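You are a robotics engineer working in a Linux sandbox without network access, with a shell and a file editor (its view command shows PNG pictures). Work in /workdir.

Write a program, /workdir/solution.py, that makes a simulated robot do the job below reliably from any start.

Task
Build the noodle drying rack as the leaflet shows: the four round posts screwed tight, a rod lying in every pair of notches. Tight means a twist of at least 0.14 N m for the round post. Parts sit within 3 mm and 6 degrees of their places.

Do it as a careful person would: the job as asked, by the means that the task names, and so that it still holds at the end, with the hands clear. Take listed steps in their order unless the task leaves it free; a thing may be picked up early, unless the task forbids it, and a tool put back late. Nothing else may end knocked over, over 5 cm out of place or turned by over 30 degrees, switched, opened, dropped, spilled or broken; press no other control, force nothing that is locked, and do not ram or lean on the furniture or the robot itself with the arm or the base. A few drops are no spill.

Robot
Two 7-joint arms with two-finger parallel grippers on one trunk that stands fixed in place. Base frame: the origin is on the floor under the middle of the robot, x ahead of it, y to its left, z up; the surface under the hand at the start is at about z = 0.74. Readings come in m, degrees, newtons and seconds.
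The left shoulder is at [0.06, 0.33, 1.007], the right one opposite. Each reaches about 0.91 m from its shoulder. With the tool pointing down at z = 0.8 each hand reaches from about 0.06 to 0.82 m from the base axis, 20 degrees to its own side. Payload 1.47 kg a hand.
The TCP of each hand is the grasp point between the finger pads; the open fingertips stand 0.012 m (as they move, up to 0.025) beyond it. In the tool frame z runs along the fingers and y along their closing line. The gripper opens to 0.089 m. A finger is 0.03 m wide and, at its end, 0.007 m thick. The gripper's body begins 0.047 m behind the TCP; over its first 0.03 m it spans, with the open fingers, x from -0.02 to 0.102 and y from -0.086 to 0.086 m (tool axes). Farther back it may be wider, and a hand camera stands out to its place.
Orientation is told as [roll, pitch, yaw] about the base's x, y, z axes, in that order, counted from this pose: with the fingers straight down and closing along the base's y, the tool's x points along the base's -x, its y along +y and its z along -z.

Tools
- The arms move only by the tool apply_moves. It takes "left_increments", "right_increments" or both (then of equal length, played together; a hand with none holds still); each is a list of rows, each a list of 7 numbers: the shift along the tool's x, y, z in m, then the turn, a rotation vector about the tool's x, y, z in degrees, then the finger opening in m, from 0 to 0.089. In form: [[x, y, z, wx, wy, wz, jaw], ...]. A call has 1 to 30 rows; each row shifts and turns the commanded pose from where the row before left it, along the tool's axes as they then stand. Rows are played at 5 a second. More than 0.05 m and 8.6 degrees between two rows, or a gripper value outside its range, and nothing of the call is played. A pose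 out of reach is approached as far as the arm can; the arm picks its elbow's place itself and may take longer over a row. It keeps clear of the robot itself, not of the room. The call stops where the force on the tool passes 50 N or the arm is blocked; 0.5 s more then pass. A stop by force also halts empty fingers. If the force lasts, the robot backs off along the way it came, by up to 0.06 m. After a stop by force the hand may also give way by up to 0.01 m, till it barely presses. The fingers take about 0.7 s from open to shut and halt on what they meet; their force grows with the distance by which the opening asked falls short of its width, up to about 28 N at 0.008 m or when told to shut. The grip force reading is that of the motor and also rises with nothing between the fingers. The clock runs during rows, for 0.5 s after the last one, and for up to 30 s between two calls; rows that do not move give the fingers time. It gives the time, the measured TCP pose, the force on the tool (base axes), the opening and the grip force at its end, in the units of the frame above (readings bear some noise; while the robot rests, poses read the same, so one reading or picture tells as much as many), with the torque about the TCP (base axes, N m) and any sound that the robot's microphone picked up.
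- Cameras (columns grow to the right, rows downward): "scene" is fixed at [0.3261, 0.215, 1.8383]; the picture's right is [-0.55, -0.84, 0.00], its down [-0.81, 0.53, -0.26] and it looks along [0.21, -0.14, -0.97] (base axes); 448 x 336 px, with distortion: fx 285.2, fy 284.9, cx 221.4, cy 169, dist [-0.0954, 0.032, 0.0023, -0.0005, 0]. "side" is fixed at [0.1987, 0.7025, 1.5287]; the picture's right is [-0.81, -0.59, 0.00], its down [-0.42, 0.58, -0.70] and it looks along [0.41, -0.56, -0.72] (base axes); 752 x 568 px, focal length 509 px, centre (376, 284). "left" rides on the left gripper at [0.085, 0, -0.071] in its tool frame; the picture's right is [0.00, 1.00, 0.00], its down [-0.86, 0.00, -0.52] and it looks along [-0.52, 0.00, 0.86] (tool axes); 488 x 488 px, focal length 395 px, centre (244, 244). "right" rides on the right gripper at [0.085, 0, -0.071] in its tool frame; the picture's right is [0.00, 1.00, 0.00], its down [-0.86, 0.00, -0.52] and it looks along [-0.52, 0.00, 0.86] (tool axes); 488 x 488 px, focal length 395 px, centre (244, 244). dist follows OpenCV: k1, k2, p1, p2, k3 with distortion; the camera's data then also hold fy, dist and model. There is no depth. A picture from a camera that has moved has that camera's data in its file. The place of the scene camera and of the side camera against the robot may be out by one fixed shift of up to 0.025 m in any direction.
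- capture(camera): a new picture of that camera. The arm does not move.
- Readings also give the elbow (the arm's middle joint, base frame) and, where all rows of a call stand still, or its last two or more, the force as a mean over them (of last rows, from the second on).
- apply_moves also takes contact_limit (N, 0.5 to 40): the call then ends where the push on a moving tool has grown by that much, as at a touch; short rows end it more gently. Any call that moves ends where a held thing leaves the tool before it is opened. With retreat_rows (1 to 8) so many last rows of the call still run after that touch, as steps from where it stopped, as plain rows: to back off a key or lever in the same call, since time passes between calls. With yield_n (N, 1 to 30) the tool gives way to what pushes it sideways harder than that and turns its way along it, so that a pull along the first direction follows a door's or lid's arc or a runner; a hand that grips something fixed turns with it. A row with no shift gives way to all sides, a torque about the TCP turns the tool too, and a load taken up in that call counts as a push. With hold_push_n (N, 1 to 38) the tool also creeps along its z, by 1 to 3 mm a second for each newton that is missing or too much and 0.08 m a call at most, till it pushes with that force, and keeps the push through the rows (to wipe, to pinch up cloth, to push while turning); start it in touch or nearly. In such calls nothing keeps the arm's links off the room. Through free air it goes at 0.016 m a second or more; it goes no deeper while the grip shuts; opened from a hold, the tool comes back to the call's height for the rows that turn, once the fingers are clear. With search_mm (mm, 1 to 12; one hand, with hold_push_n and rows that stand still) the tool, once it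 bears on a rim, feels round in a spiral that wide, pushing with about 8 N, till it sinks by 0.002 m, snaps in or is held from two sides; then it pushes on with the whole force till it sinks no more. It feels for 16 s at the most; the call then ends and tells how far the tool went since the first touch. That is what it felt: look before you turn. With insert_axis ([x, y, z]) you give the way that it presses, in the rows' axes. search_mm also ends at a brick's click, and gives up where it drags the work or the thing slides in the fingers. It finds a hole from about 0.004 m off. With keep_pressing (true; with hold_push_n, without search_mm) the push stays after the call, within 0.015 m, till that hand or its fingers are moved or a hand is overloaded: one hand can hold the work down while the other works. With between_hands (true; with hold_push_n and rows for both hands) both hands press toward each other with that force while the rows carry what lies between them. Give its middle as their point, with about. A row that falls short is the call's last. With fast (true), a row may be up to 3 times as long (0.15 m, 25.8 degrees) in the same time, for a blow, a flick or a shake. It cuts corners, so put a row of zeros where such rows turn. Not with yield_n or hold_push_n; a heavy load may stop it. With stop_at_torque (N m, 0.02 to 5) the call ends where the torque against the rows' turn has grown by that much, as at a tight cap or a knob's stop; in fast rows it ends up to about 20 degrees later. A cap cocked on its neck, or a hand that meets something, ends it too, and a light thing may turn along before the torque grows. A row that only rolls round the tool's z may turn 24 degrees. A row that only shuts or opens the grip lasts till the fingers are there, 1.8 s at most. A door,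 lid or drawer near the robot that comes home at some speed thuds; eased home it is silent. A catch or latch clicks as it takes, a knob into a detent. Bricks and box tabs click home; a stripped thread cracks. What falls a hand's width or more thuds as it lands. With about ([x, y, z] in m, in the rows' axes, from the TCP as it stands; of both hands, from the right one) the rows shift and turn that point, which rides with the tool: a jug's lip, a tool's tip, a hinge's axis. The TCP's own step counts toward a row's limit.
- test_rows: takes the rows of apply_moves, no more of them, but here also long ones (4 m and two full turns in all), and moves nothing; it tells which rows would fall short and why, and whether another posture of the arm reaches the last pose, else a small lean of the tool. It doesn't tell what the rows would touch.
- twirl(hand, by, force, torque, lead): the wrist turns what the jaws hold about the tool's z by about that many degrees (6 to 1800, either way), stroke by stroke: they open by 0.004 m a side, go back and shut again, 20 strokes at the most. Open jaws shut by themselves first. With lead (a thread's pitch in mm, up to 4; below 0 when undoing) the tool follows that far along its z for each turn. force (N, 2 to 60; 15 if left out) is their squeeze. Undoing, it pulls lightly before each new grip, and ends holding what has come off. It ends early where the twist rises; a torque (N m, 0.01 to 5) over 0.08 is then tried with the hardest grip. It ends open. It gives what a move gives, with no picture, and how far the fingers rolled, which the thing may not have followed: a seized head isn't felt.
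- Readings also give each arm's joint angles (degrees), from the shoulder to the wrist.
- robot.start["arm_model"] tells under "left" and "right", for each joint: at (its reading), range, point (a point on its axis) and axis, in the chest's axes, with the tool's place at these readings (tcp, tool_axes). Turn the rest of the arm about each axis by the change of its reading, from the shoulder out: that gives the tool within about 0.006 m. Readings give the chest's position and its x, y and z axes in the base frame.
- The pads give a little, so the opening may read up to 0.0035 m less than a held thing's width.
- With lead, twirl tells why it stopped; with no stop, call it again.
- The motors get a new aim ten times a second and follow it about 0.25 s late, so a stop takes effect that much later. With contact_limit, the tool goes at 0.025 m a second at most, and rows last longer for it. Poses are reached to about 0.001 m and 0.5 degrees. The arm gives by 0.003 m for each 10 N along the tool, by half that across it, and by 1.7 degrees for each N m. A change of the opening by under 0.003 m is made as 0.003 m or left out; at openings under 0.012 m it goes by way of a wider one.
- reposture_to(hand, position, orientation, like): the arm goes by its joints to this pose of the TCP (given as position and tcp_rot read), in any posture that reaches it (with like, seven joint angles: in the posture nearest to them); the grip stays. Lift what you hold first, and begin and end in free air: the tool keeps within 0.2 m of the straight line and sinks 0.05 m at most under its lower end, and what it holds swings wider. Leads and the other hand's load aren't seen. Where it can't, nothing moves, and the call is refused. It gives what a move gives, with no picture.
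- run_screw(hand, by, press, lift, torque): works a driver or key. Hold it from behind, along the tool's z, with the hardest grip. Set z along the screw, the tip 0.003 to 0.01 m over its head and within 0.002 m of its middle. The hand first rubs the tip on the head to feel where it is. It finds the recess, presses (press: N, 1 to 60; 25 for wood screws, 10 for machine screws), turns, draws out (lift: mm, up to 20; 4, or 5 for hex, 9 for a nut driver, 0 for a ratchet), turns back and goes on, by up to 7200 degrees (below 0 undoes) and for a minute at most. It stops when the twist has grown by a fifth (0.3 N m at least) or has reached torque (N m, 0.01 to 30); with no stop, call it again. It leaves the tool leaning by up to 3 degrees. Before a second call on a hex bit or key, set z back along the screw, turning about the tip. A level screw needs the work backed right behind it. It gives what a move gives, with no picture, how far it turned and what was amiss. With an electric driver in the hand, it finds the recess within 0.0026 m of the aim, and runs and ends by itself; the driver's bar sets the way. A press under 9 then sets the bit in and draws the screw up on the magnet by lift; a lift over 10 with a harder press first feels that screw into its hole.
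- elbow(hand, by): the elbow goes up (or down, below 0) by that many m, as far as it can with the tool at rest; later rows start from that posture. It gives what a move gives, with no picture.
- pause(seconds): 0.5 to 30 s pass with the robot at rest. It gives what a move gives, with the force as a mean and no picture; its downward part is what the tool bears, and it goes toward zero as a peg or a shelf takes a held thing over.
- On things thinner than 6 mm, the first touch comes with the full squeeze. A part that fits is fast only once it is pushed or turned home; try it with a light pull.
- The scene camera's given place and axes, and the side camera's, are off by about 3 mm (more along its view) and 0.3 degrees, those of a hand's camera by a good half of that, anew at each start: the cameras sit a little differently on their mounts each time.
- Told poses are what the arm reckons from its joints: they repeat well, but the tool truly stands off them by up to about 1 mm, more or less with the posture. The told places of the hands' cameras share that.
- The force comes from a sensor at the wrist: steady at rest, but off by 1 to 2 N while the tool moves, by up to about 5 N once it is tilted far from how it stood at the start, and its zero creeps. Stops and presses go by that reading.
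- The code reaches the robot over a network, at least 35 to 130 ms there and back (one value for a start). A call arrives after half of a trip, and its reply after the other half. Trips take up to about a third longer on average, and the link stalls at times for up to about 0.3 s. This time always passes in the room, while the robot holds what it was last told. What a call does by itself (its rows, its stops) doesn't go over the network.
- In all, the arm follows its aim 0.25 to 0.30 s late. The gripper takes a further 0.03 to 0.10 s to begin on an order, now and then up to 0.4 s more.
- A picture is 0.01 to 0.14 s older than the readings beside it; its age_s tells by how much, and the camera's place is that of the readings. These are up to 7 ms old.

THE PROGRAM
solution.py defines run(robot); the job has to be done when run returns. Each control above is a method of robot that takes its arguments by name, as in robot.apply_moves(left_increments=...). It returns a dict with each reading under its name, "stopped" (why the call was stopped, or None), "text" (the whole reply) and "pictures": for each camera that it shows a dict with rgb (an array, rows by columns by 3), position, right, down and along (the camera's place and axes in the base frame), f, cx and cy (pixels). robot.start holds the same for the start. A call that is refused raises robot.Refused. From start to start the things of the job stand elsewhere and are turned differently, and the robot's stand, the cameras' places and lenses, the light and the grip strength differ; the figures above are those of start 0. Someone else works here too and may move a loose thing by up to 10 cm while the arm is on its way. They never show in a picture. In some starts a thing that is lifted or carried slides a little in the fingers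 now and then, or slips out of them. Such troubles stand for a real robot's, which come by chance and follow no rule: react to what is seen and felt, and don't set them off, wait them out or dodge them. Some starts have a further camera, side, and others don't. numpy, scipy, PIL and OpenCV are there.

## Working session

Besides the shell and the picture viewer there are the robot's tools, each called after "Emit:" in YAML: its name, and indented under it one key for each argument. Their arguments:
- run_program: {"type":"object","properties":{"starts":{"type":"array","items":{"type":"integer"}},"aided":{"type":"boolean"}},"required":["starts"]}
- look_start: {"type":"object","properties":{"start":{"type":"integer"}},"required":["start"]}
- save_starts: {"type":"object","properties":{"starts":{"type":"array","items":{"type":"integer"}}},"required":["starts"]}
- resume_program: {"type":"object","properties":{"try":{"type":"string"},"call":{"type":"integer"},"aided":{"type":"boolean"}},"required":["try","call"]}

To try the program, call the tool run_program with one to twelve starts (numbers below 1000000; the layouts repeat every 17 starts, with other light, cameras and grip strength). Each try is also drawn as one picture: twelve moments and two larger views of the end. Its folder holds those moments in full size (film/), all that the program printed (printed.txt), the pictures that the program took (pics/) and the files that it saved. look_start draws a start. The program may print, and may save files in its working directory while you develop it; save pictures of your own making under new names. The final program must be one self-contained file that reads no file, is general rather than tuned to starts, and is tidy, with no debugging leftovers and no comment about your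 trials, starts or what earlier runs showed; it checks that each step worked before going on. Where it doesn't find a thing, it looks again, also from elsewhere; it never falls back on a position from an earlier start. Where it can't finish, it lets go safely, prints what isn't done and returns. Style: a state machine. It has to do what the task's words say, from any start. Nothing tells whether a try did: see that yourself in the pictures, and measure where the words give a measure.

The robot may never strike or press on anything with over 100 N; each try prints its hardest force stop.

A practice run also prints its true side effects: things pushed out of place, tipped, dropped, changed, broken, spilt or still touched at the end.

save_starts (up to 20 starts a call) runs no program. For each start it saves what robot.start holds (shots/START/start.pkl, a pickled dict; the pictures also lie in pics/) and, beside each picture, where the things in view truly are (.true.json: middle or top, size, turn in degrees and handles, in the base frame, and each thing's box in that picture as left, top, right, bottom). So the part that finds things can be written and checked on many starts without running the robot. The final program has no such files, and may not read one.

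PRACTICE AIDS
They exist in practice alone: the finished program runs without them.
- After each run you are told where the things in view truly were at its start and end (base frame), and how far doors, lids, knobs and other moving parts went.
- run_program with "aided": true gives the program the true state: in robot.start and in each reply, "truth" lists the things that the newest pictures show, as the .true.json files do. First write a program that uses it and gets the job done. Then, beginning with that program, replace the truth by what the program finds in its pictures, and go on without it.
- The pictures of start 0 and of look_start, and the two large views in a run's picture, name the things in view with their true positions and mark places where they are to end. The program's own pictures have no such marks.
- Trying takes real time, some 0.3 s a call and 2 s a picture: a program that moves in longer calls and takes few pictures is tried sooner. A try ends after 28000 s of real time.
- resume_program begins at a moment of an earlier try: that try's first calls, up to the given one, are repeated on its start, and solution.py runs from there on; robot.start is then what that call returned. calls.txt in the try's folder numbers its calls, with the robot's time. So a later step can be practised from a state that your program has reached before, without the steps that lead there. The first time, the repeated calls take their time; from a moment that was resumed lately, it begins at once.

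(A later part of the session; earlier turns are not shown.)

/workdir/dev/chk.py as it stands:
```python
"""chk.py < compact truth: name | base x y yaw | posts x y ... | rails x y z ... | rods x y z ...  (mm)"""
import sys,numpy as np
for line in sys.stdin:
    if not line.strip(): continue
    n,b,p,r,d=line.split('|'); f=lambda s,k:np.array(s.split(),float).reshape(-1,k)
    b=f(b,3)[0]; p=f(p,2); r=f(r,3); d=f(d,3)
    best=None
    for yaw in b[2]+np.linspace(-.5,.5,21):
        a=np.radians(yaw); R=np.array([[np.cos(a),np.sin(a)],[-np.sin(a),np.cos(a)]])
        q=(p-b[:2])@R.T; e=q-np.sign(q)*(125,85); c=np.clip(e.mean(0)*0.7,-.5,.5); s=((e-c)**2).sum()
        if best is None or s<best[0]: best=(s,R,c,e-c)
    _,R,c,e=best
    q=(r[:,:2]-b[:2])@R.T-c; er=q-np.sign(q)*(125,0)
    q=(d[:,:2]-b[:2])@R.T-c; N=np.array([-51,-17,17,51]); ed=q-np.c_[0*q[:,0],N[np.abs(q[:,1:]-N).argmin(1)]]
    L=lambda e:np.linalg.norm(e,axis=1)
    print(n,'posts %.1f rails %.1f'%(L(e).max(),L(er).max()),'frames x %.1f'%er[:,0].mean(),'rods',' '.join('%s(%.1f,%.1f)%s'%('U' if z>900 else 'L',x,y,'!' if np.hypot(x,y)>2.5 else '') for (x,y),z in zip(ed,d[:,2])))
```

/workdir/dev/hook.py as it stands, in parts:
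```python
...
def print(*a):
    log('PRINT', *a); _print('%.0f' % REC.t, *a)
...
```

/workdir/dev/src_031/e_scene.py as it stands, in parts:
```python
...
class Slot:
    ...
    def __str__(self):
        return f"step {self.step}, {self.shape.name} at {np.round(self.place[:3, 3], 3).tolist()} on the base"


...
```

View /workdir/v/a.png

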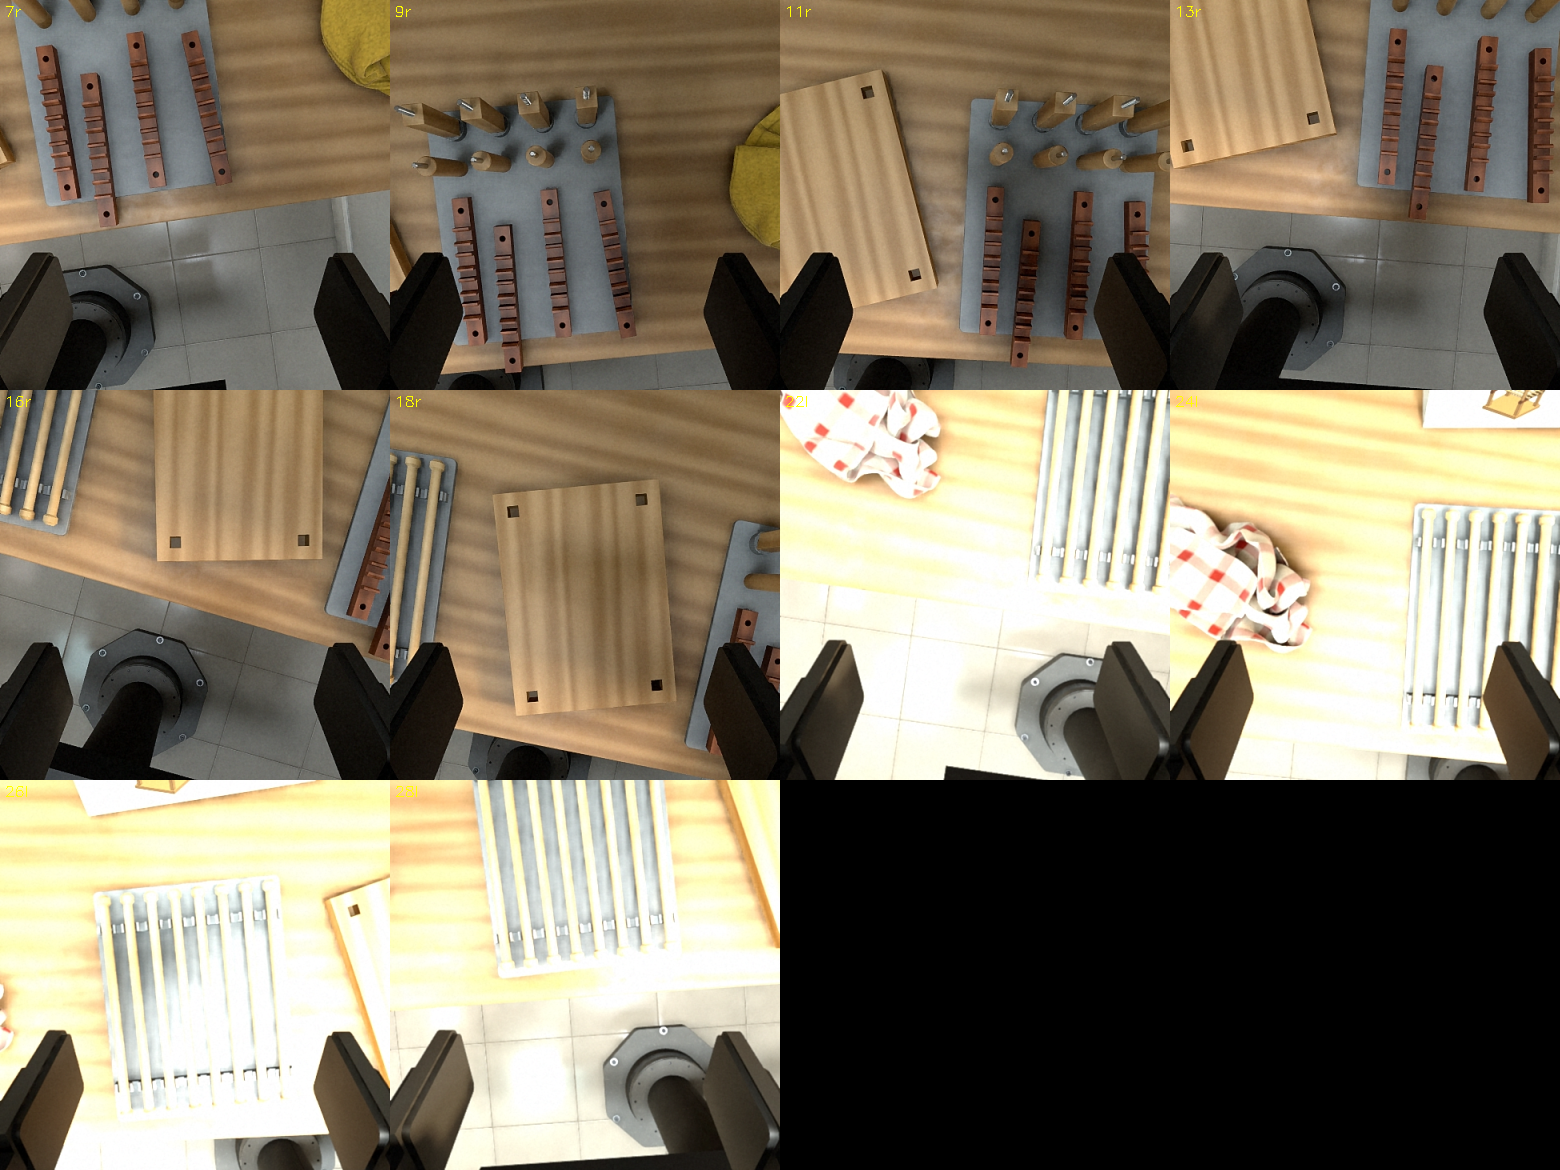

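```bash
cd /workdir && python3 dev/chk.py <<'EOF'
135|555 -65 170|664 -171 693 -3 446 40 417 -128|678 -86 873 432 -43 873 679 -86 984 432 -45 984|564 -14 994 559 -48 994 553 -82 994 548 -115 994 564 -15 883 558 -48 883 553 -81 883
136|444 44 -85|517 176 348 161 540 -73 371 -88|457 -81 984 434 169 984 433 168 873 457 -81 873|395 40 994 429 43 994 463 47 994 496 49 994 395 38 883 429 42 883 496 48 883
EOF
ls runs | wc -l; ls runs | tr '\n' ' '; echo; ls shots | tr '\n' ' '; df -h /workdir | tail -1
python3 - <<'EOF'
import glob,cv2,numpy as np,os,re
rows=[]
seen=set()
for d in sorted(glob.glob('/workdir/runs/*_start*'))+sorted(glob.glob('/workdir/shots/*')):
    s=re.findall(r'(\d+)$',d)[0]
    if s in seen: continue
    out=[]
    for c in ('left','right'):
        f=sorted(glob.glob(d+f'/pics/*_{c}.png'))
        if f:
            im=cv2.imread(f[0]); out.append((np.median(im[:280]),(im[:280].min(2)>245).mean(),(im[:280,:,1]>245).mean()))
    if len(out)==2: seen.add(s); rows.append((s,out))
print(len(rows))
L=sorted([(o[k][0],o[k][1],o[k][2],s,'lr'[k]) for s,o in rows for k in (0,1)])
print([(int(a),s+c) for a,b,g,s,c in L[:10]]); print([(int(a),round(b,2),round(g,2),s+c) for a,b,g,s,c in L[-20:]])
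EOF
```

```text
135 posts 0.6 rails 1.1 frames x -0.2 rods U(-0.1,-1.1) U(-1.0,-0.8) U(-0.9,-0.3) U(-1.6,-0.9) L(-0.3,-0.1) L(0.0,-0.6) L(-0.7,-1.2)
136 posts 0.4 rails 1.7 frames x 0.4 rods U(-0.5,1.8) U(-0.4,2.0) U(-1.3,2.2)! U(-0.3,1.2) L(1.5,1.7) L(0.6,1.9) L(0.7,1.1)
113
002_start5 003_start0 004_start0 005_start17 006_start0 006_start13 006_start30 006_start34 006_start47 006_start51 006_start64 006_start68 007_start68 008_start68 009_start68 010_start17 011_start17 012_start17 013_start9 014_start1 014_start5 014_start9 015_start1 015_start10 015_start14 015_start15 015_start16 015_start2 015_start4 015_start5 015_start7 015_start9 016_start0 017_start102 017_start103 017_start107 017_start111 018_start111 019_start104 019_start105 019_start106 019_start108 019_start109 019_start110 019_start112 019_start113 021_start15 022_start114 022_start115 022_start116 022_start117 022_start118 022_start125 022_start127 022_start129 022_start130 023_start0 023_start10 023_start4 023_start7 024_start12 024_start3 024_start8 025_start119 025_start120 025_start121 025_start122 025_start123 025_start124 025_start126 025_start128 025_start131 025_start132 025_start133 025_start134 026_start0 026_start1 026_start10 026_start11 026_start13 026_start16 026_start2 026_start4 026_start5 026_start6 026_start7 026_start9 027_start10 027_start13 027_start14 027_start15 027_start2 027_start3 027_start6 027_start7 027_start8 027_start9 028_start14 029_start14 030_start135 030_start136 030_start137 030_start138 030_start139 030_start140 030_start141 030_start142 030_start143 030_start144 030_start145 030_start146 031_start135 031_start136 
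0 1 10 11 12 13 14 15 16 2 2000 2001 2002 2003 2004 2005 2006 2007 2008 2009 2010 2011 2012 2013 2014 2015 2016 2017 2018 2019 3 4 5 6 7 8 9 /dev/vda        252G   16G   66G  20% /
89
[(61, '140r'), (87, '8r'), (89, '11r'), (89, '30r'), (89, '123r'), (90, '15r'), (93, '2004r'), (94, '102r'), (96, '4r'), (97, '129r')]
[(135, np.float64(0.01), np.float64(0.01), '2r'), (135, np.float64(0.02), np.float64(0.02), '109l'), (135, np.float64(0.02), np.float64(0.02), '2014l'), (135, np.float64(0.02), np.float64(0.02), '12l'), (135, np.float64(0.02), np.float64(0.02), '120l'), (136, np.float64(0.02), np.float64(0.02), '146l'), (137, np.float64(0.0), np.float64(0.0), '17r'), (137, np.float64(0.02), np.float64(0.02), '125l'), (138, np.float64(0.0), np.float64(0.0), '124l'), (138, np.float64(0.01), np.float64(0.01), '107l'), (138, np.float64(0.02), np.float64(0.02), '16l'), (139, np.float64(0.02), np.float64(0.03), '111l'), (142, np.float64(0.0), np.float64(0.0), '106l'), (143, np.float64(0.0), np.float64(0.0), '4l'), (145, np.float64(0.0), np.float64(0.0), '110r'), (148, np.float64(0.0), np.float64(0.01), '2010l'), (150, np.float64(0.02), np.float64(0.03), '2017r'), (151, np.float64(0.0), np.float64(0.0), '108r'), (153, np.float64(0.03), np.float64(0.04), '2017l'), (211, np.float64(0.13), np.float64(0.43), '135l')]
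```

```bash
cd /workdir && grep -n "fit \|APPROACH\|INSPECT\|CHECK\|CARRY\|GRASP\|PRINT" runs/031_start135/log.txt | awk '/ left /{on=1} / right /{on=0} on' | sed -e 's/ on the base//' -e 's/   */ /g' | cut -c1-150 | awk 'NR>0' | sed -n '1,400p' | grep -v "^$" | tail -150
```

```text
474: 243 503.1 GRASP left step 4, rod at [0.0, -0.051, 0.117]
477: 245 507.8 fit rod 1 views 1 score 0.90 82 at [0.6582 0.1504 0.7614] d [-0. -0.1 0.3] [ 0. -0.1 -0. ]
480: 247 510.3 CARRY left step 4, rod at [0.0, -0.051, 0.117]
483: 249 515.6 fit base 7 views 1 score 0.62 340 at [ 0.5483 -0.1163 0.883 ] d [-0. -0.6 0.5] [0. 0. 0.1]
491: 255 530.7 CHECK left step 4, rod at [0.0, -0.051, 0.117]
493: 256 530.7 fit rod 1 views 1 score 0.49 156 at [ 0.5483 -0.1163 0.883 ] d [-3.1 -0.4 0.9] [0.1 0.6 0.2]
495: 257 530.7 APPROACH left step 4, rod at [0.0, -0.017, 0.117]
496: 257 530.7 plan left [0.6577 0.1837 0.7614] cost 3.4 lean [-0. 0.] [-0.2111 0.0369] grip [0. 0. 0.014] CARRY
499: 259 534.3 fit base 8 views 1 score 0.58 1514 at [ 0.557 -0.0662 0.753 ] d [-0.4 -0.2 -0.3] [0. 0. 0.]
502: 261 537.0 fit rod 1 views 1 score 0.65 232 at [0.6577 0.1837 0.7614] d [-0.6 -0.2 -0.1] [-0. 0. -0.]
505: 263 539.1 fit rod 1 views 1 score 0.76 156 at [0.6571 0.1835 0.7612] d [ 0.1 -0.6 0.5] [-0. 0.1 -0. ]
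506: 263 539.1 GRASP left step 4, rod at [0.0, -0.017, 0.117]
509: 265 543.8 fit rod 1 views 1 score 0.83 82 at [0.6571 0.1829 0.7617] d [ 0. -0.3 0.3] [ 0. -0.1 -0. ]
512: 267 546.3 CARRY left step 4, rod at [0.0, -0.017, 0.117]
515: 269 551.4 fit base 8 views 1 score 0.61 611 at [ 0.5538 -0.083 0.883 ] d [ 0.5 -0.6 0. ] [0. 0. 0.2]
524: 276 568.1 CHECK left step 4, rod at [0.0, -0.017, 0.117]
526: 277 568.1 fit rod 1 views 1 score 0.53 152 at [ 0.5538 -0.083 0.883 ] d [ 1.8 -0.3 0. ] [-0. -0. 0.2]
528: 278 568.1 APPROACH left step 4, rod at [0.0, 0.017, 0.117]
529: 278 568.1 plan left [0.6563 0.2158 0.7614] cost 3.4 lean [-0. 0.] [-0.2507 0.0429] grip [0. 0. 0.014] CARRY
532: 280 571.6 fit base 9 views 1 score 0.57 1723 at [ 0.5567 -0.0664 0.753 ] d [ 0. -0.3 -0.6] [0. 0. 0.1]
535: 282 574.4 fit rod 1 views 1 score 0.50 232 at [0.6563 0.2158 0.7614] d [-1.4 -0.1 -0.5] [-0. 0.1 0. ]
538: 284 576.4 fit rod 1 views 1 score 0.76 154 at [0.6549 0.2157 0.7609] d [ 0.4 -0.5 0.6] [-0. 0.1 0. ]
539: 284 576.4 GRASP left step 4, rod at [0.0, 0.017, 0.117]
542: 286 580.9 fit rod 1 views 1 score 0.90 83 at [0.655 0.2151 0.7615] d [ 0. -0.4 0.4] [ 0. -0.1 -0.1]
545: 288 583.8 CARRY left step 4, rod at [0.0, 0.017, 0.117]
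548: 290 588.9 fit base 9 views 1 score 0.59 768 at [ 0.5596 -0.0498 0.883 ] d [ 0.1 0.3 -0.2] [0. 0. 0.2]
556: 296 604.5 CHECK left step 4, rod at [0.0, 0.017, 0.117]
558: 297 604.5 fit rod 1 views 1 score 0.49 153 at [ 0.5596 -0.0498 0.883 ] d [1. 0.4 0.2] [0. 0.1 0.4]
560: 298 604.5 APPROACH left step 4, rod at [0.0, 0.051, 0.117]
561: 298 604.5 plan left [0.6541 0.2481 0.7607] cost 3.4 lean [-0. -0.] [-0.3122 0.0535] grip [0. 0. 0.014] CARRY
564: 300 608.3 fit base 10 views 1 score 0.54 1921 at [ 0.5567 -0.0667 0.753 ] d [ 0.4 -0. -0.1] [0. 0. 0.]
567: 302 611.2 fit rod 1 views 1 score 0.63 234 at [0.6541 0.2481 0.7607] d [-0.2 -1. 0.1] [ 0. -0. -0.]
570: 304 613.9 fit rod 1 views 1 score 0.59 156 at [0.6538 0.2471 0.7608] d [-1. 0. 0.7] [-0. 0.1 -0. ]
571: 304 613.9 GRASP left step 4, rod at [0.0, 0.051, 0.117]
574: 306 618.6 fit rod 1 views 1 score 0.89 82 at [0.6538 0.2472 0.7615] d [ 0. -0.5 0.4] [-0. 0.1 0. ]
578: 309 622.7 CARRY left step 4, rod at [0.0, 0.051, 0.117]
581: 311 628.0 fit base 10 views 1 score 0.57 643 at [ 0.5658 -0.0163 0.883 ] d [-0.3 0.6 -0.5] [0. 0. 0.1]
589: 317 643.8 CHECK left step 4, rod at [0.0, 0.051, 0.117]
591: 318 643.8 fit rod 1 views 1 score 0.47 156 at [ 0.5658 -0.0163 0.883 ] d [ 0.5 -0.5 0.1] [0. 0.1 0.1]
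593: 318 643.8 INSPECT left step 4, rod at [0.0, 0.051, 0.117]
602: 326 652.6 fit base 11 views 4 score 0.49 6774 at [ 0.5571 -0.0667 0.753 ] d [-0. -0.2 -0.5] [0. 0. 0.]
603: 326 652.6 fit rod 1 views 4 score 0.43 784 at [ 0.5657 -0.0165 0.883 ] d [ 0.9 -0.4 -0.8] [ 0. 0.1 -0.1]
604: 326 652.6 fit rod 1 views 4 score 0.43 784 at [ 0.5666 -0.0169 0.8822] d [ 0. 0. -0.] [0. 0. 0.]
605: 326 652.6 fit rod 1 views 4 score 0.43 784 at [ 0.5666 -0.0169 0.8822] d [ 0. -0. -0.] [0. 0. 0.]
606: 326 652.6 fit rod 1 views 4 score 0.43 784 at [ 0.5666 -0.0169 0.8822] d [ 0. -0. -0.] [0. 0. 0.]
607: 326 652.6 fit rod 1 views 4 score 0.43 795 at [ 0.56 -0.05 0.883] d [ 0.1 0.2 -0.2] [-0. -0.2 0.2]
608: 326 652.6 fit rod 1 views 4 score 0.43 794 at [ 0.5601 -0.0498 0.8828] d [-0. 0. -0.] [0. 0. 0.]
609: 326 652.6 fit rod 1 views 4 score 0.43 795 at [ 0.5601 -0.0498 0.8828] d [-0. 0. -0.] [-0. -0. -0.]
610: 326 652.6 fit rod 1 views 4 score 0.43 795 at [ 0.5601 -0.0498 0.8827] d [-0. 0. -0.] [-0. -0. -0.]
611: 326 652.6 fit rod 1 views 4 score 0.46 793 at [ 0.5543 -0.0835 0.883 ] d [ 0.5 -0.1 -0.7] [0. 0. 0.2]
612: 326 652.6 fit rod 1 views 4 score 0.46 791 at [ 0.5548 -0.0836 0.8823] d [ 0. 0. -0.] [0. 0. 0.]
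613: 326 652.6 fit rod 1 views 4 score 0.46 791 at [ 0.5548 -0.0836 0.8823] d [ 0. -0. -0.] [ 0. 0. -0.]
614: 326 652.6 fit rod 1 views 4 score 0.46 792 at [ 0.5548 -0.0836 0.8823] d [ 0. -0. -0.] [ 0. 0. -0.]
615: 326 652.6 fit rod 1 views 4 score 0.44 685 at [ 0.5485 -0.117 0.883 ] d [ 0.1 -0.8 -0.6] [-0.1 -0.4 0.1]
616: 326 652.6 fit rod 1 views 4 score 0.44 689 at [ 0.5486 -0.1178 0.8824] d [-0. -0. -0.1] [0. 0. 0.]
617: 326 652.6 fit rod 1 views 4 score 0.44 686 at [ 0.5486 -0.1178 0.8823] d [-0. -0. -0.] [-0. -0.1 0. ]
618: 326 652.6 fit rod 1 views 4 score 0.44 686 at [ 0.5486 -0.1178 0.8823] d [-0. -0. -0.] [-0. -0.1 0. ]
1209: 713 1494.2 APPROACH left step 7, rod at [0.0, -0.051, 0.228]
1210: 713 1494.2 plan left [0.6531 0.2803 0.7608] cost 5.1 lean [ 0. -0.] [ -2.5783 -14.7768] grip [0. 0. 0.014] CARRY
1214: 716 1500.0 fit base 17 views 1 score 0.63 2898 at [ 0.556 -0.0655 0.753 ] d [ 1.5 0.2 -0.1] [0. 0. 0.1]
1217: 718 1503.5 fit rod 1 views 1 score 0.55 234 at [0.6531 0.2803 0.7608] d [-0.5 -0.2 0. ] [ 0. -0. 0.]
1220: 720 1506.3 fit rod 1 views 1 score 0.74 154 at [0.6526 0.2801 0.7608] d [-0.1 -1.4 0.7] [-0. 0.1 -0. ]
1221: 720 1506.3 GRASP left step 7, rod at [0.0, -0.051, 0.228]
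1224: 722 1511.0 fit rod 1 views 1 score 0.88 82 at [0.6527 0.2787 0.7615] d [ 0. -0.2 0.6] [ 0. -0.1 -0. ]
1228: 725 1514.5 CARRY left step 7, rod at [0.0, -0.051, 0.228]
1232: 728 1524.4 fit base 17 views 1 score 0.61 1002 at [ 0.5489 -0.1155 0.994 ] d [-0.4 0. -0.3] [0. 0. 0.1]
1239: 733 1536.3 CHECK left step 7, rod at [0.0, -0.051, 0.228]
1241: 734 1536.3 fit rod 1 views 1 score 0.57 129 at [ 0.5489 -0.1155 0.994 ] d [-0.1 -1.4 0.3] [0. 0.1 0.6]
1243: 735 1536.3 APPROACH left step 7, rod at [0.0, -0.017, 0.228]
1244: 735 1536.3 plan left [0.6507 0.3123 0.7611] cost 4.3 lean [7.9916 0.3667] [ 7.8546 -1.3437] grip [-0. 0. 0.014] CARRY
1247: 737 1539.1 fit base 18 views 1 score 0.58 2925 at [ 0.5575 -0.0653 0.753 ] d [-0.2 -0.6 0.3] [0. 0. 0.2]
1250: 739 1542.8 fit rod 1 views 1 score 0.57 234 at [0.6507 0.3123 0.7611] d [ 0.5 -1.3 0.1] [ 0. -0. 0.]
1253: 741 1544.8 fit rod 1 views 1 score 0.70 153 at [0.6513 0.3109 0.7612] d [ 0. -0.4 0.7] [-0. 0.1 0. ]
1254: 741 1544.8 GRASP left step 7, rod at [0.0, -0.017, 0.228]
1257: 743 1549.3 fit rod 1 views 1 score 0.89 76 at [0.6513 0.3105 0.7619] d [ 0. -0.2 0.2] [ 0. -0.1 -0. ]
1260: 745 1552.0 CARRY left step 7, rod at [0.0, -0.017, 0.228]
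1264: 748 1561.8 fit base 18 views 1 score 0.54 754 at [ 0.5544 -0.0826 0.994 ] d [-0.5 0.5 -0.3] [ 0. 0. -0.1]
1272: 754 1575.4 CHECK left step 7, rod at [0.0, -0.017, 0.228]
1274: 755 1575.4 fit rod 1 views 1 score 0.43 155 at [ 0.5544 -0.0826 0.994 ] d [ 0.8 -0.3 0.3] [0. 0.1 0.3]
1276: 756 1575.4 APPROACH left step 7, rod at [0.0, 0.017, 0.228]
1277: 756 1575.4 plan left [0.6496 0.3442 0.761 ] cost 4.2 lean [7.9912 0.375 ] [ 7.9867 -1.3396] grip [0. 0. 0.014] CARRY
1280: 758 1577.7 fit base 19 views 1 score 0.57 2963 at [ 0.5572 -0.0659 0.753 ] d [ 0.3 -0.5 2. ] [0. 0. 0.]
1284: 761 1583.0 fit rod 1 views 1 score 0.58 234 at [0.6496 0.3442 0.761 ] d [-0.3 -1.2 0. ] [ 0. -0. -0.]
1287: 763 1585.1 fit rod 1 views 1 score 0.70 155 at [0.6494 0.343 0.761 ] d [ 0.5 -0.5 0.6] [-0. 0. 0.]
1288: 763 1585.1 GRASP left step 7, rod at [0.0, 0.017, 0.228]
1291: 765 1589.7 fit rod 1 views 1 score 0.90 74 at [0.6494 0.3424 0.7616] d [ 0. -0.1 0.3] [ 0. -0.1 -0. ]
1294: 767 1592.2 CARRY left step 7, rod at [0.0, 0.017, 0.228]
1298: 770 1600.6 fit base 19 views 1 score 0.52 954 at [ 0.5604 -0.0495 0.994 ] d [-0.2 0.8 -0.2] [ 0. 0. -0.1]
1307: 777 1617.3 CHECK left step 7, rod at [0.0, 0.017, 0.228]
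1309: 778 1617.3 fit rod 1 views 1 score 0.48 155 at [ 0.5604 -0.0495 0.994 ] d [1.3 0. 0.2] [0. 0.1 0.1]
1311: 779 1617.3 APPROACH left step 7, rod at [0.0, 0.051, 0.228]
1312: 779 1617.3 plan left [0.6605 0.3768 0.7606] cost 3.9 lean [ 0. -0.] [-0.2229 0.0368] grip [0. 0. 0.014] CARRY
1315: 781 1619.5 fit base 20 views 1 score 0.55 3013 at [ 0.5576 -0.0663 0.753 ] d [-0.3 -0.1 2. ] [ 0. 0. -0.]
1318: 783 1623.6 fit rod 1 views 1 score 0.37 234 at [0.6605 0.3768 0.7606] d [ 0.1 -1.3 0.4] [ 0. -0. -0.1]
1321: 785 1625.7 fit rod 1 views 1 score 0.53 154 at [0.6606 0.3755 0.761 ] d [ 1.3 -0. 0.4] [ 0. -0. 0.]
1322: 785 1625.7 GRASP left step 7, rod at [0.0, 0.051, 0.228]
1325: 787 1630.4 fit rod 1 views 1 score 0.79 84 at [0.6606 0.3754 0.7614] d [-0. -0.2 0.4] [ 0. -0.1 0. ]
1328: 789 1632.9 CARRY left step 7, rod at [0.0, 0.051, 0.228]
1332: 792 1641.0 fit base 20 views 1 score 0.48 1160 at [ 0.5657 -0.016 0.994 ] d [1.4 1.3 0.1] [0. 0. 0.2]
1340: 798 1656.1 CHECK left step 7, rod at [0.0, 0.051, 0.228]
1342: 799 1656.1 fit rod 1 views 1 score 0.53 156 at [ 0.5657 -0.016 0.994 ] d [-4.1 1.4 1.3] [0.1 0.9 0.1]
1343: 799 1656.1 INSPECT left step 7, rod at [0.0, 0.051, 0.228]
1352: 807 1663.4 fit base 21 views 4 score 0.48 10244 at [ 0.5573 -0.0664 0.753 ] d [ 0.1 0.3 -0.7] [0. 0. 0.]
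1353: 807 1663.4 fit rod 1 views 4 score 0.43 780 at [ 0.5658 -0.0157 0.994 ] d [-1.4 0.4 1.5] [-0.2 -0.9 0.1]
1354: 807 1663.4 fit rod 1 views 4 score 0.50 767 at [ 0.5644 -0.0154 0.9955] d [-10.7 1.8 -0.1] [0. 0. 0.]
1355: 807 1663.4 fit rod 1 views 4 score 0.50 767 at [ 0.5537 -0.0136 0.9955] d [-0.1 0. 0. ] [-0. -0.2 -0.1]
1356: 807 1663.4 fit rod 1 views 4 score 0.50 767 at [ 0.5537 -0.0136 0.9955] d [-0.1 0. 0. ] [-0. -0.2 -0.1]
1357: 807 1663.4 PRINT step 7, rod at [0.0, 0.051, 0.228]: not seated
1358: 807 1663.4 fit rod 1 views 4 score 0.51 807 at [ 0.5602 -0.0493 0.994 ] d [ 0.7 0.1 -1. ] [0. 0. 0.1]
1359: 807 1663.4 fit rod 1 views 4 score 0.51 807 at [ 0.5609 -0.0492 0.993 ] d [-0. 0. -0.] [0. 0. 0.]
1360: 807 1663.4 fit rod 1 views 4 score 0.51 807 at [ 0.5609 -0.0492 0.9929] d [ 0. 0. -0.] [0. 0. 0.]
1361: 807 1663.4 fit rod 1 views 4 score 0.51 807 at [ 0.5609 -0.0492 0.9929] d [ 0. 0. -0.] [0. 0. 0.]
1362: 807 1663.4 fit rod 1 views 4 score 0.41 776 at [ 0.5546 -0.0828 0.994 ] d [-0.4 -0.5 -1.3] [0. 0.1 0.3]
1363: 807 1663.4 fit rod 1 views 4 score 0.41 776 at [ 0.5543 -0.0833 0.9927] d [-0. 0. -0.1] [0. 0. 0.]
1364: 807 1663.4 fit rod 1 views 4 score 0.41 775 at [ 0.5542 -0.0833 0.9926] d [-0. 0. -0.1] [0. 0. 0.]
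1365: 807 1663.4 fit rod 1 views 4 score 0.41 775 at [ 0.5542 -0.0833 0.9926] d [-0. 0. -0.1] [0. 0. 0.]
1366: 807 1663.4 fit rod 1 views 4 score 0.50 685 at [ 0.549 -0.1164 0.994 ] d [ 0.4 -0.7 -0.5] [0. 0.3 0.2]
1367: 807 1663.4 fit rod 1 views 4 score 0.50 685 at [ 0.5494 -0.1171 0.9935] d [ 0. -0. -0.] [0. 0. 0.]
1368: 807 1663.4 fit rod 1 views 4 score 0.50 685 at [ 0.5495 -0.1171 0.9935] d [ 0. -0. -0.] [ 0. 0.1 -0. ]
1369: 807 1663.4 fit rod 1 views 4 score 0.50 685 at [ 0.5495 -0.1171 0.9935] d [0. 0. 0.] [0. 0. 0.]
1371: 808 1663.4 APPROACH left step 7, rod at [0.0, 0.051, 0.228]
1372: 808 1663.4 plan left [ 0.5537 -0.0136 0.9955] cost 0.7 lean [0. 0.] [-0.931 0.1563] grip [0. 0. 0.014] CARRY
1375: 810 1667.7 fit base 20 views 1 score 0.53 2861 at [ 0.5574 -0.0661 0.753 ] d [-0.1 0.6 1.4] [0. 0. 0.]
1378: 812 1669.1 fit rod 1 views 1 score 0.53 233 at [ 0.5536 -0.013 0.9955] d [ 0.8 -0.1 0.6] [-0. -0.1 -0.1]
1381: 814 1671.3 fit rod 1 views 1 score 0.57 154 at [ 0.5543 -0.0131 0.9961] d [ 0.5 -0.3 0.4] [ 0. 0.2 -0. ]
1382: 814 1671.3 GRASP left step 7, rod at [0.0, 0.051, 0.228]
1385: 816 1676.0 fit rod 1 views 1 score 0.73 84 at [ 0.5543 -0.0133 0.9965] d [-0.1 -0.6 0.4] [ 0. 0.1 -0.1]
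1388: 818 1678.4 CARRY left step 7, rod at [0.0, 0.051, 0.228]
1391: 820 1680.1 fit base 20 views 1 score 0.51 911 at [ 0.5656 -0.0151 0.994 ] d [0.8 0.4 0.3] [0. 0. 0.2]
1399: 826 1693.9 CHECK left step 7, rod at [0.0, 0.051, 0.228]
1401: 827 1693.9 fit rod 1 views 1 score 0.57 154 at [ 0.5656 -0.0151 0.994 ] d [ 0.8 -0.1 0.2] [0. 0.2 0.1]
1403: 827 1693.9 INSPECT left step 7, rod at [0.0, 0.051, 0.228]
1412: 835 1702.7 fit base 21 views 4 score 0.51 10245 at [ 0.5573 -0.0655 0.753 ] d [ 0.2 -0.1 0.1] [ 0. 0. -0.]
1413: 835 1702.7 fit rod 1 views 4 score 0.50 794 at [ 0.5658 -0.0152 0.994 ] d [-0.4 0.4 0.4] [-0. -0.2 0. ]
1414: 835 1702.7 fit rod 1 views 4 score 0.50 794 at [ 0.5654 -0.0149 0.9944] d [-0. 0. 0.] [0. 0. 0.]
1415: 835 1702.7 fit rod 1 views 4 score 0.50 794 at [ 0.5654 -0.0149 0.9944] d [-0.1 0. 0. ] [-0. -0.1 -0. ]
1416: 835 1702.7 fit rod 1 views 4 score 0.50 794 at [ 0.5653 -0.0149 0.9945] d [-0. 0. 0.] [-0. -0. -0.]
1417: 835 1702.7 fit rod 1 views 4 score 0.51 808 at [ 0.5609 -0.0489 0.994 ] d [0.1 0.1 0.1] [-0. -0.2 0.1]
1418: 835 1702.7 fit rod 1 views 4 score 0.51 808 at [ 0.5611 -0.0488 0.9941] d [-0. 0. -0.] [0. 0. 0.]
1419: 835 1702.7 fit rod 1 views 4 score 0.51 808 at [ 0.5611 -0.0488 0.9941] d [-0. 0. 0.] [-0. -0. -0.]
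1420: 835 1702.7 fit rod 1 views 4 score 0.51 808 at [ 0.561 -0.0488 0.9941] d [ 0. 0. -0.] [0. 0. 0.]
1421: 835 1702.7 fit rod 1 views 4 score 0.40 784 at [ 0.5544 -0.0823 0.994 ] d [ 0.1 -0.6 0.1] [-0. -0.2 0.3]
1422: 835 1702.7 fit rod 1 views 4 score 0.40 784 at [ 0.5545 -0.0829 0.9941] d [0. 0. 0.] [0. 0. 0.]
1423: 835 1702.7 fit rod 1 views 4 score 0.40 783 at [ 0.5545 -0.0829 0.9941] d [-0. 0. 0.] [-0. -0.1 0. ]
1424: 835 1702.7 fit rod 1 views 4 score 0.40 783 at [ 0.5545 -0.0829 0.9941] d [-0. 0. 0.] [-0. -0. 0.]
1425: 835 1702.7 fit rod 1 views 4 score 0.49 684 at [ 0.5497 -0.116 0.994 ] d [-0.1 -0.4 0.2] [-0. -0. 0.2]
1426: 835 1702.7 fit rod 1 views 4 score 0.49 684 at [ 0.5496 -0.1164 0.9942] d [ 0. -0. -0.] [0. 0. 0.]
1427: 835 1702.7 fit rod 1 views 4 score 0.49 684 at [ 0.5496 -0.1164 0.9942] d [ 0. -0. 0.1] [0. 0. 0.]
1428: 835 1702.7 fit rod 1 views 4 score 0.49 684 at [ 0.5496 -0.1164 0.9942] d [ 0. -0. 0.1] [0. 0. 0.]
1433: 837 1711.0 PRINT the rack is built
```

Emit:
save_starts:
  starts: [3000,3001,3002,3003,3004,3005,3006,3007,3008,3009,3010,3011,3012,3013,3014,3015,3016,3017,3018,3019]

```text
shots/3000: start.pkl, pics/000_scene.true.json, pics/000_right.true.json, pics/000_left.true.json, pics/000_side.true.json
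shots/3001: start.pkl, pics/000_scene.true.json, pics/000_right.true.json, pics/000_left.true.json, pics/000_side.true.json
shots/3002: start.pkl, pics/000_scene.true.json, pics/000_right.true.json, pics/000_left.true.json, pics/000_side.true.json
shots/3003: start.pkl, pics/000_scene.true.json, pics/000_right.true.json, pics/000_left.true.json, pics/000_side.true.json
shots/3004: start.pkl, pics/000_scene.true.json, pics/000_right.true.json, pics/000_left.true.json, pics/000_side.true.json
shots/3005: start.pkl, pics/000_scene.true.json, pics/000_right.true.json, pics/000_left.true.json, pics/000_side.true.json
shots/3006: start.pkl, pics/000_scene.true.json, pics/000_right.true.json, pics/000_left.true.json, pics/000_side.true.json
shots/3007: start.pkl, pics/000_scene.true.json, pics/000_right.true.json, pics/000_left.true.json, pics/000_side.true.json
shots/3008: start.pkl, pics/000_scene.true.json, pics/000_right.true.json, pics/000_left.true.json, pics/000_side.true.json
shots/3009: start.pkl, pics/000_scene.true.json, pics/000_right.true.json, pics/000_left.true.json, pics/000_side.true.json
shots/3010: start.pkl, pics/000_scene.true.json, pics/000_right.true.json, pics/000_left.true.json, pics/000_side.true.json
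shots/3011: start.pkl, pics/000_scene.true.json, pics/000_right.true.json, pics/000_left.true.json, pics/000_side.true.json
shots/3012: start.pkl, pics/000_scene.true.json, pics/000_right.true.json, pics/000_left.true.json, pics/000_side.true.json
shots/3013: start.pkl, pics/000_scene.true.json, pics/000_right.true.json, pics/000_left.true.json, pics/000_side.true.json
shots/3014: start.pkl, pics/000_scene.true.json, pics/000_right.true.json, pics/000_left.true.json, pics/000_side.true.json
shots/3015: start.pkl, pics/000_scene.true.json, pics/000_right.true.json, pics/000_left.true.json, pics/000_side.true.json
shots/3016: start.pkl, pics/000_scene.true.json, pics/000_right.true.json, pics/000_left.true.json, pics/000_side.true.json
shots/3017: start.pkl, pics/000_scene.true.json, pics/000_right.true.json, pics/000_left.true.json, pics/000_side.true.json
shots/3018: start.pkl, pics/000_scene.true.json, pics/000_right.true.json, pics/000_left.true.json, pics/000_side.true.json
shots/3019: start.pkl, pics/000_scene.true.json, pics/000_right.true.json, pics/000_left.true.json, pics/000_side.true.json
```

```bash
cd /workdir; dev/lg 031_start136 140 156 210
```

```text
 141 298.9 r 4 p [0.3144 0.0892 1.102] [0.2 28.0 -151.8] F [0.2 0.5 -0.4] T [-0.05 0.01 -0.03] w 0.0887 j [48 15 42] 
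 143 300.6 r 4 p [0.441 0.0924 1.1035] [0.3 27.7 -156.7] F [0.5 0.1 -0.6] T [0.01 0.04 0.01] w 0.0887 j [42 10 36] 
 145 302.2 r 4 p [0.4386 -0.0318 1.1021] [-0.2 28.1 -161.5] F [0.5 0.6 -0.5] T [-0.06 0.06 -0.02] w 0.0887 j [40 2 30] 
 146 302.2 fit base 5 views 4 score 0.77 2266 at [0.445 0.0449 0.753 ] d [-0.4 -1. 0.2] [0. 0. 0.]
 146 302.2 fit square post 1 views 4 score 0.80 317 at [0.3484 0.1604 0.8245] d [-0.4 0.4 -0.1] [-0.1 -0.1 -0.4]
 146 302.2 fit square post 1 views 4 score 0.75 324 at [0.5177 0.1762 0.8245] d [ 0.5 0.8 -0.7] [ 0.1 -0.2 0.3]
 146 302.2 fit square post 1 views 4 score 0.81 332 at [ 0.3715 -0.0885 0.8245] d [ 0.1 -0.1 0.6] [-0.1 -0.1 -0.2]
 146 302.2 fit square post 1 views 4 score 0.78 362 at [ 0.5408 -0.0728 0.8245] d [ 0.2 -0.2 0. ] [ 0.1 -0.1 0.5]
 146 302.2 CHOOSE right step 2 square post at [-0.125 0.085 0.0]
 147 302.2 APPROACH right step 3 rail at [0.125 0.0 0.095]
 147 302.2 plan right [ 0.4485 -0.1899 0.7596] cost 2.2 lean [ 0.0003 -0.1819] [-0.2647 -0.0246] grip [0.0001 0. 0.0265] CARRY
 148 305.6 r 9 p [0.4486 -0.1902 0.8455] [0.3 -0.1 179.9] F [0.2 1.0 0.2] T [-0.13 0.06 0.01] w 0.0348 j [ 31 -12 20] 
 149 305.6 fit rail 1 views 1 score 0.80 349 at [ 0.4485 -0.1899 0.7596] d [-0.6 0.1 -0. ] [ 0. 0.2 -0.1]
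 149 305.6 fit rail 1 views 1 score 0.59 364 at [ 0.4139 -0.1899 0.7595] d [-0. 0. 0.1] [ 0. 0.2 -0. ]
 149 305.6 fit rail 1 views 1 score 0.50 348 at [ 0.4309 -0.1899 0.7596] d [ 0.7 0. -0.2] [-0. -0. -0.]
 149 305.6 fit rail 1 views 1 score 0.51 321 at [ 0.4649 -0.1898 0.7596] d [0.7 0. 0.1] [-0.1 0.2 -0. ]
 149 305.6 fit rail 1 views 1 score 0.69 291 at [ 0.4819 -0.1898 0.7596] d [-0. 0. -0.1] [-0. 0.1 -0. ]
 149 305.6 GRASP right step 3 rail at [0.125 0.0 0.095]
 150 309.7 r 19 p [0.4475 -0.1896 0.7974] [0.4 -0.1 179.9] F [0.3 0.0 0.0] T [0.01 0.04 0.0] w 0.0348 j [ 31 -11 19] cl4.0 TOUCH 15
 150 309.7 PRINT stopped while trying to take the part: the fingers met something on the way down
 150 309.7 RECOVER right step 3 rail at [0.125 0.0 0.095]
 151 310.7 r 2 p [0.4475 -0.1895 0.7974] [0.3 -0.1 179.9] F [-0.1 0.1 0.2] T [-0.02 0.03 0.0] w 0.0348 j [ 31 -11 19] 
 152 312.5 r 6 p [0.4478 -0.1903 0.8676] [0.3 -0.1 179.9] F [0.5 0.2 -0.3] T [-0.04 0.09 0.0] w 0.0348 j [ 31 -11 21] 
 152 312.5 SURVEY right step 3 rail at [0.125 0.0 0.095]
 153 315.1 r 10 p [0.4227 -0.4219 1.0867] [-0.2 27.9 173.3] F [0.4 0.3 -0.4] T [-0.03 0.03 -0.03] w 0.0884 j [ 14 -22 8] 
 154 316.4 reposture right [0.4228 -0.4216 1.087] [-0.1 27.8 173.3] [-14.1 -42.3 -1.9 143.2 3.9 51.7 -10.8] 
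 156 319.1 r 6 p [0.6316 -0.423 1.0878] [0.0 28.0 175.5] F [0.3 -0.1 -0.3] T [0.02 0.04 0.0] w 0.0884 j [-11 1 -8] 
```

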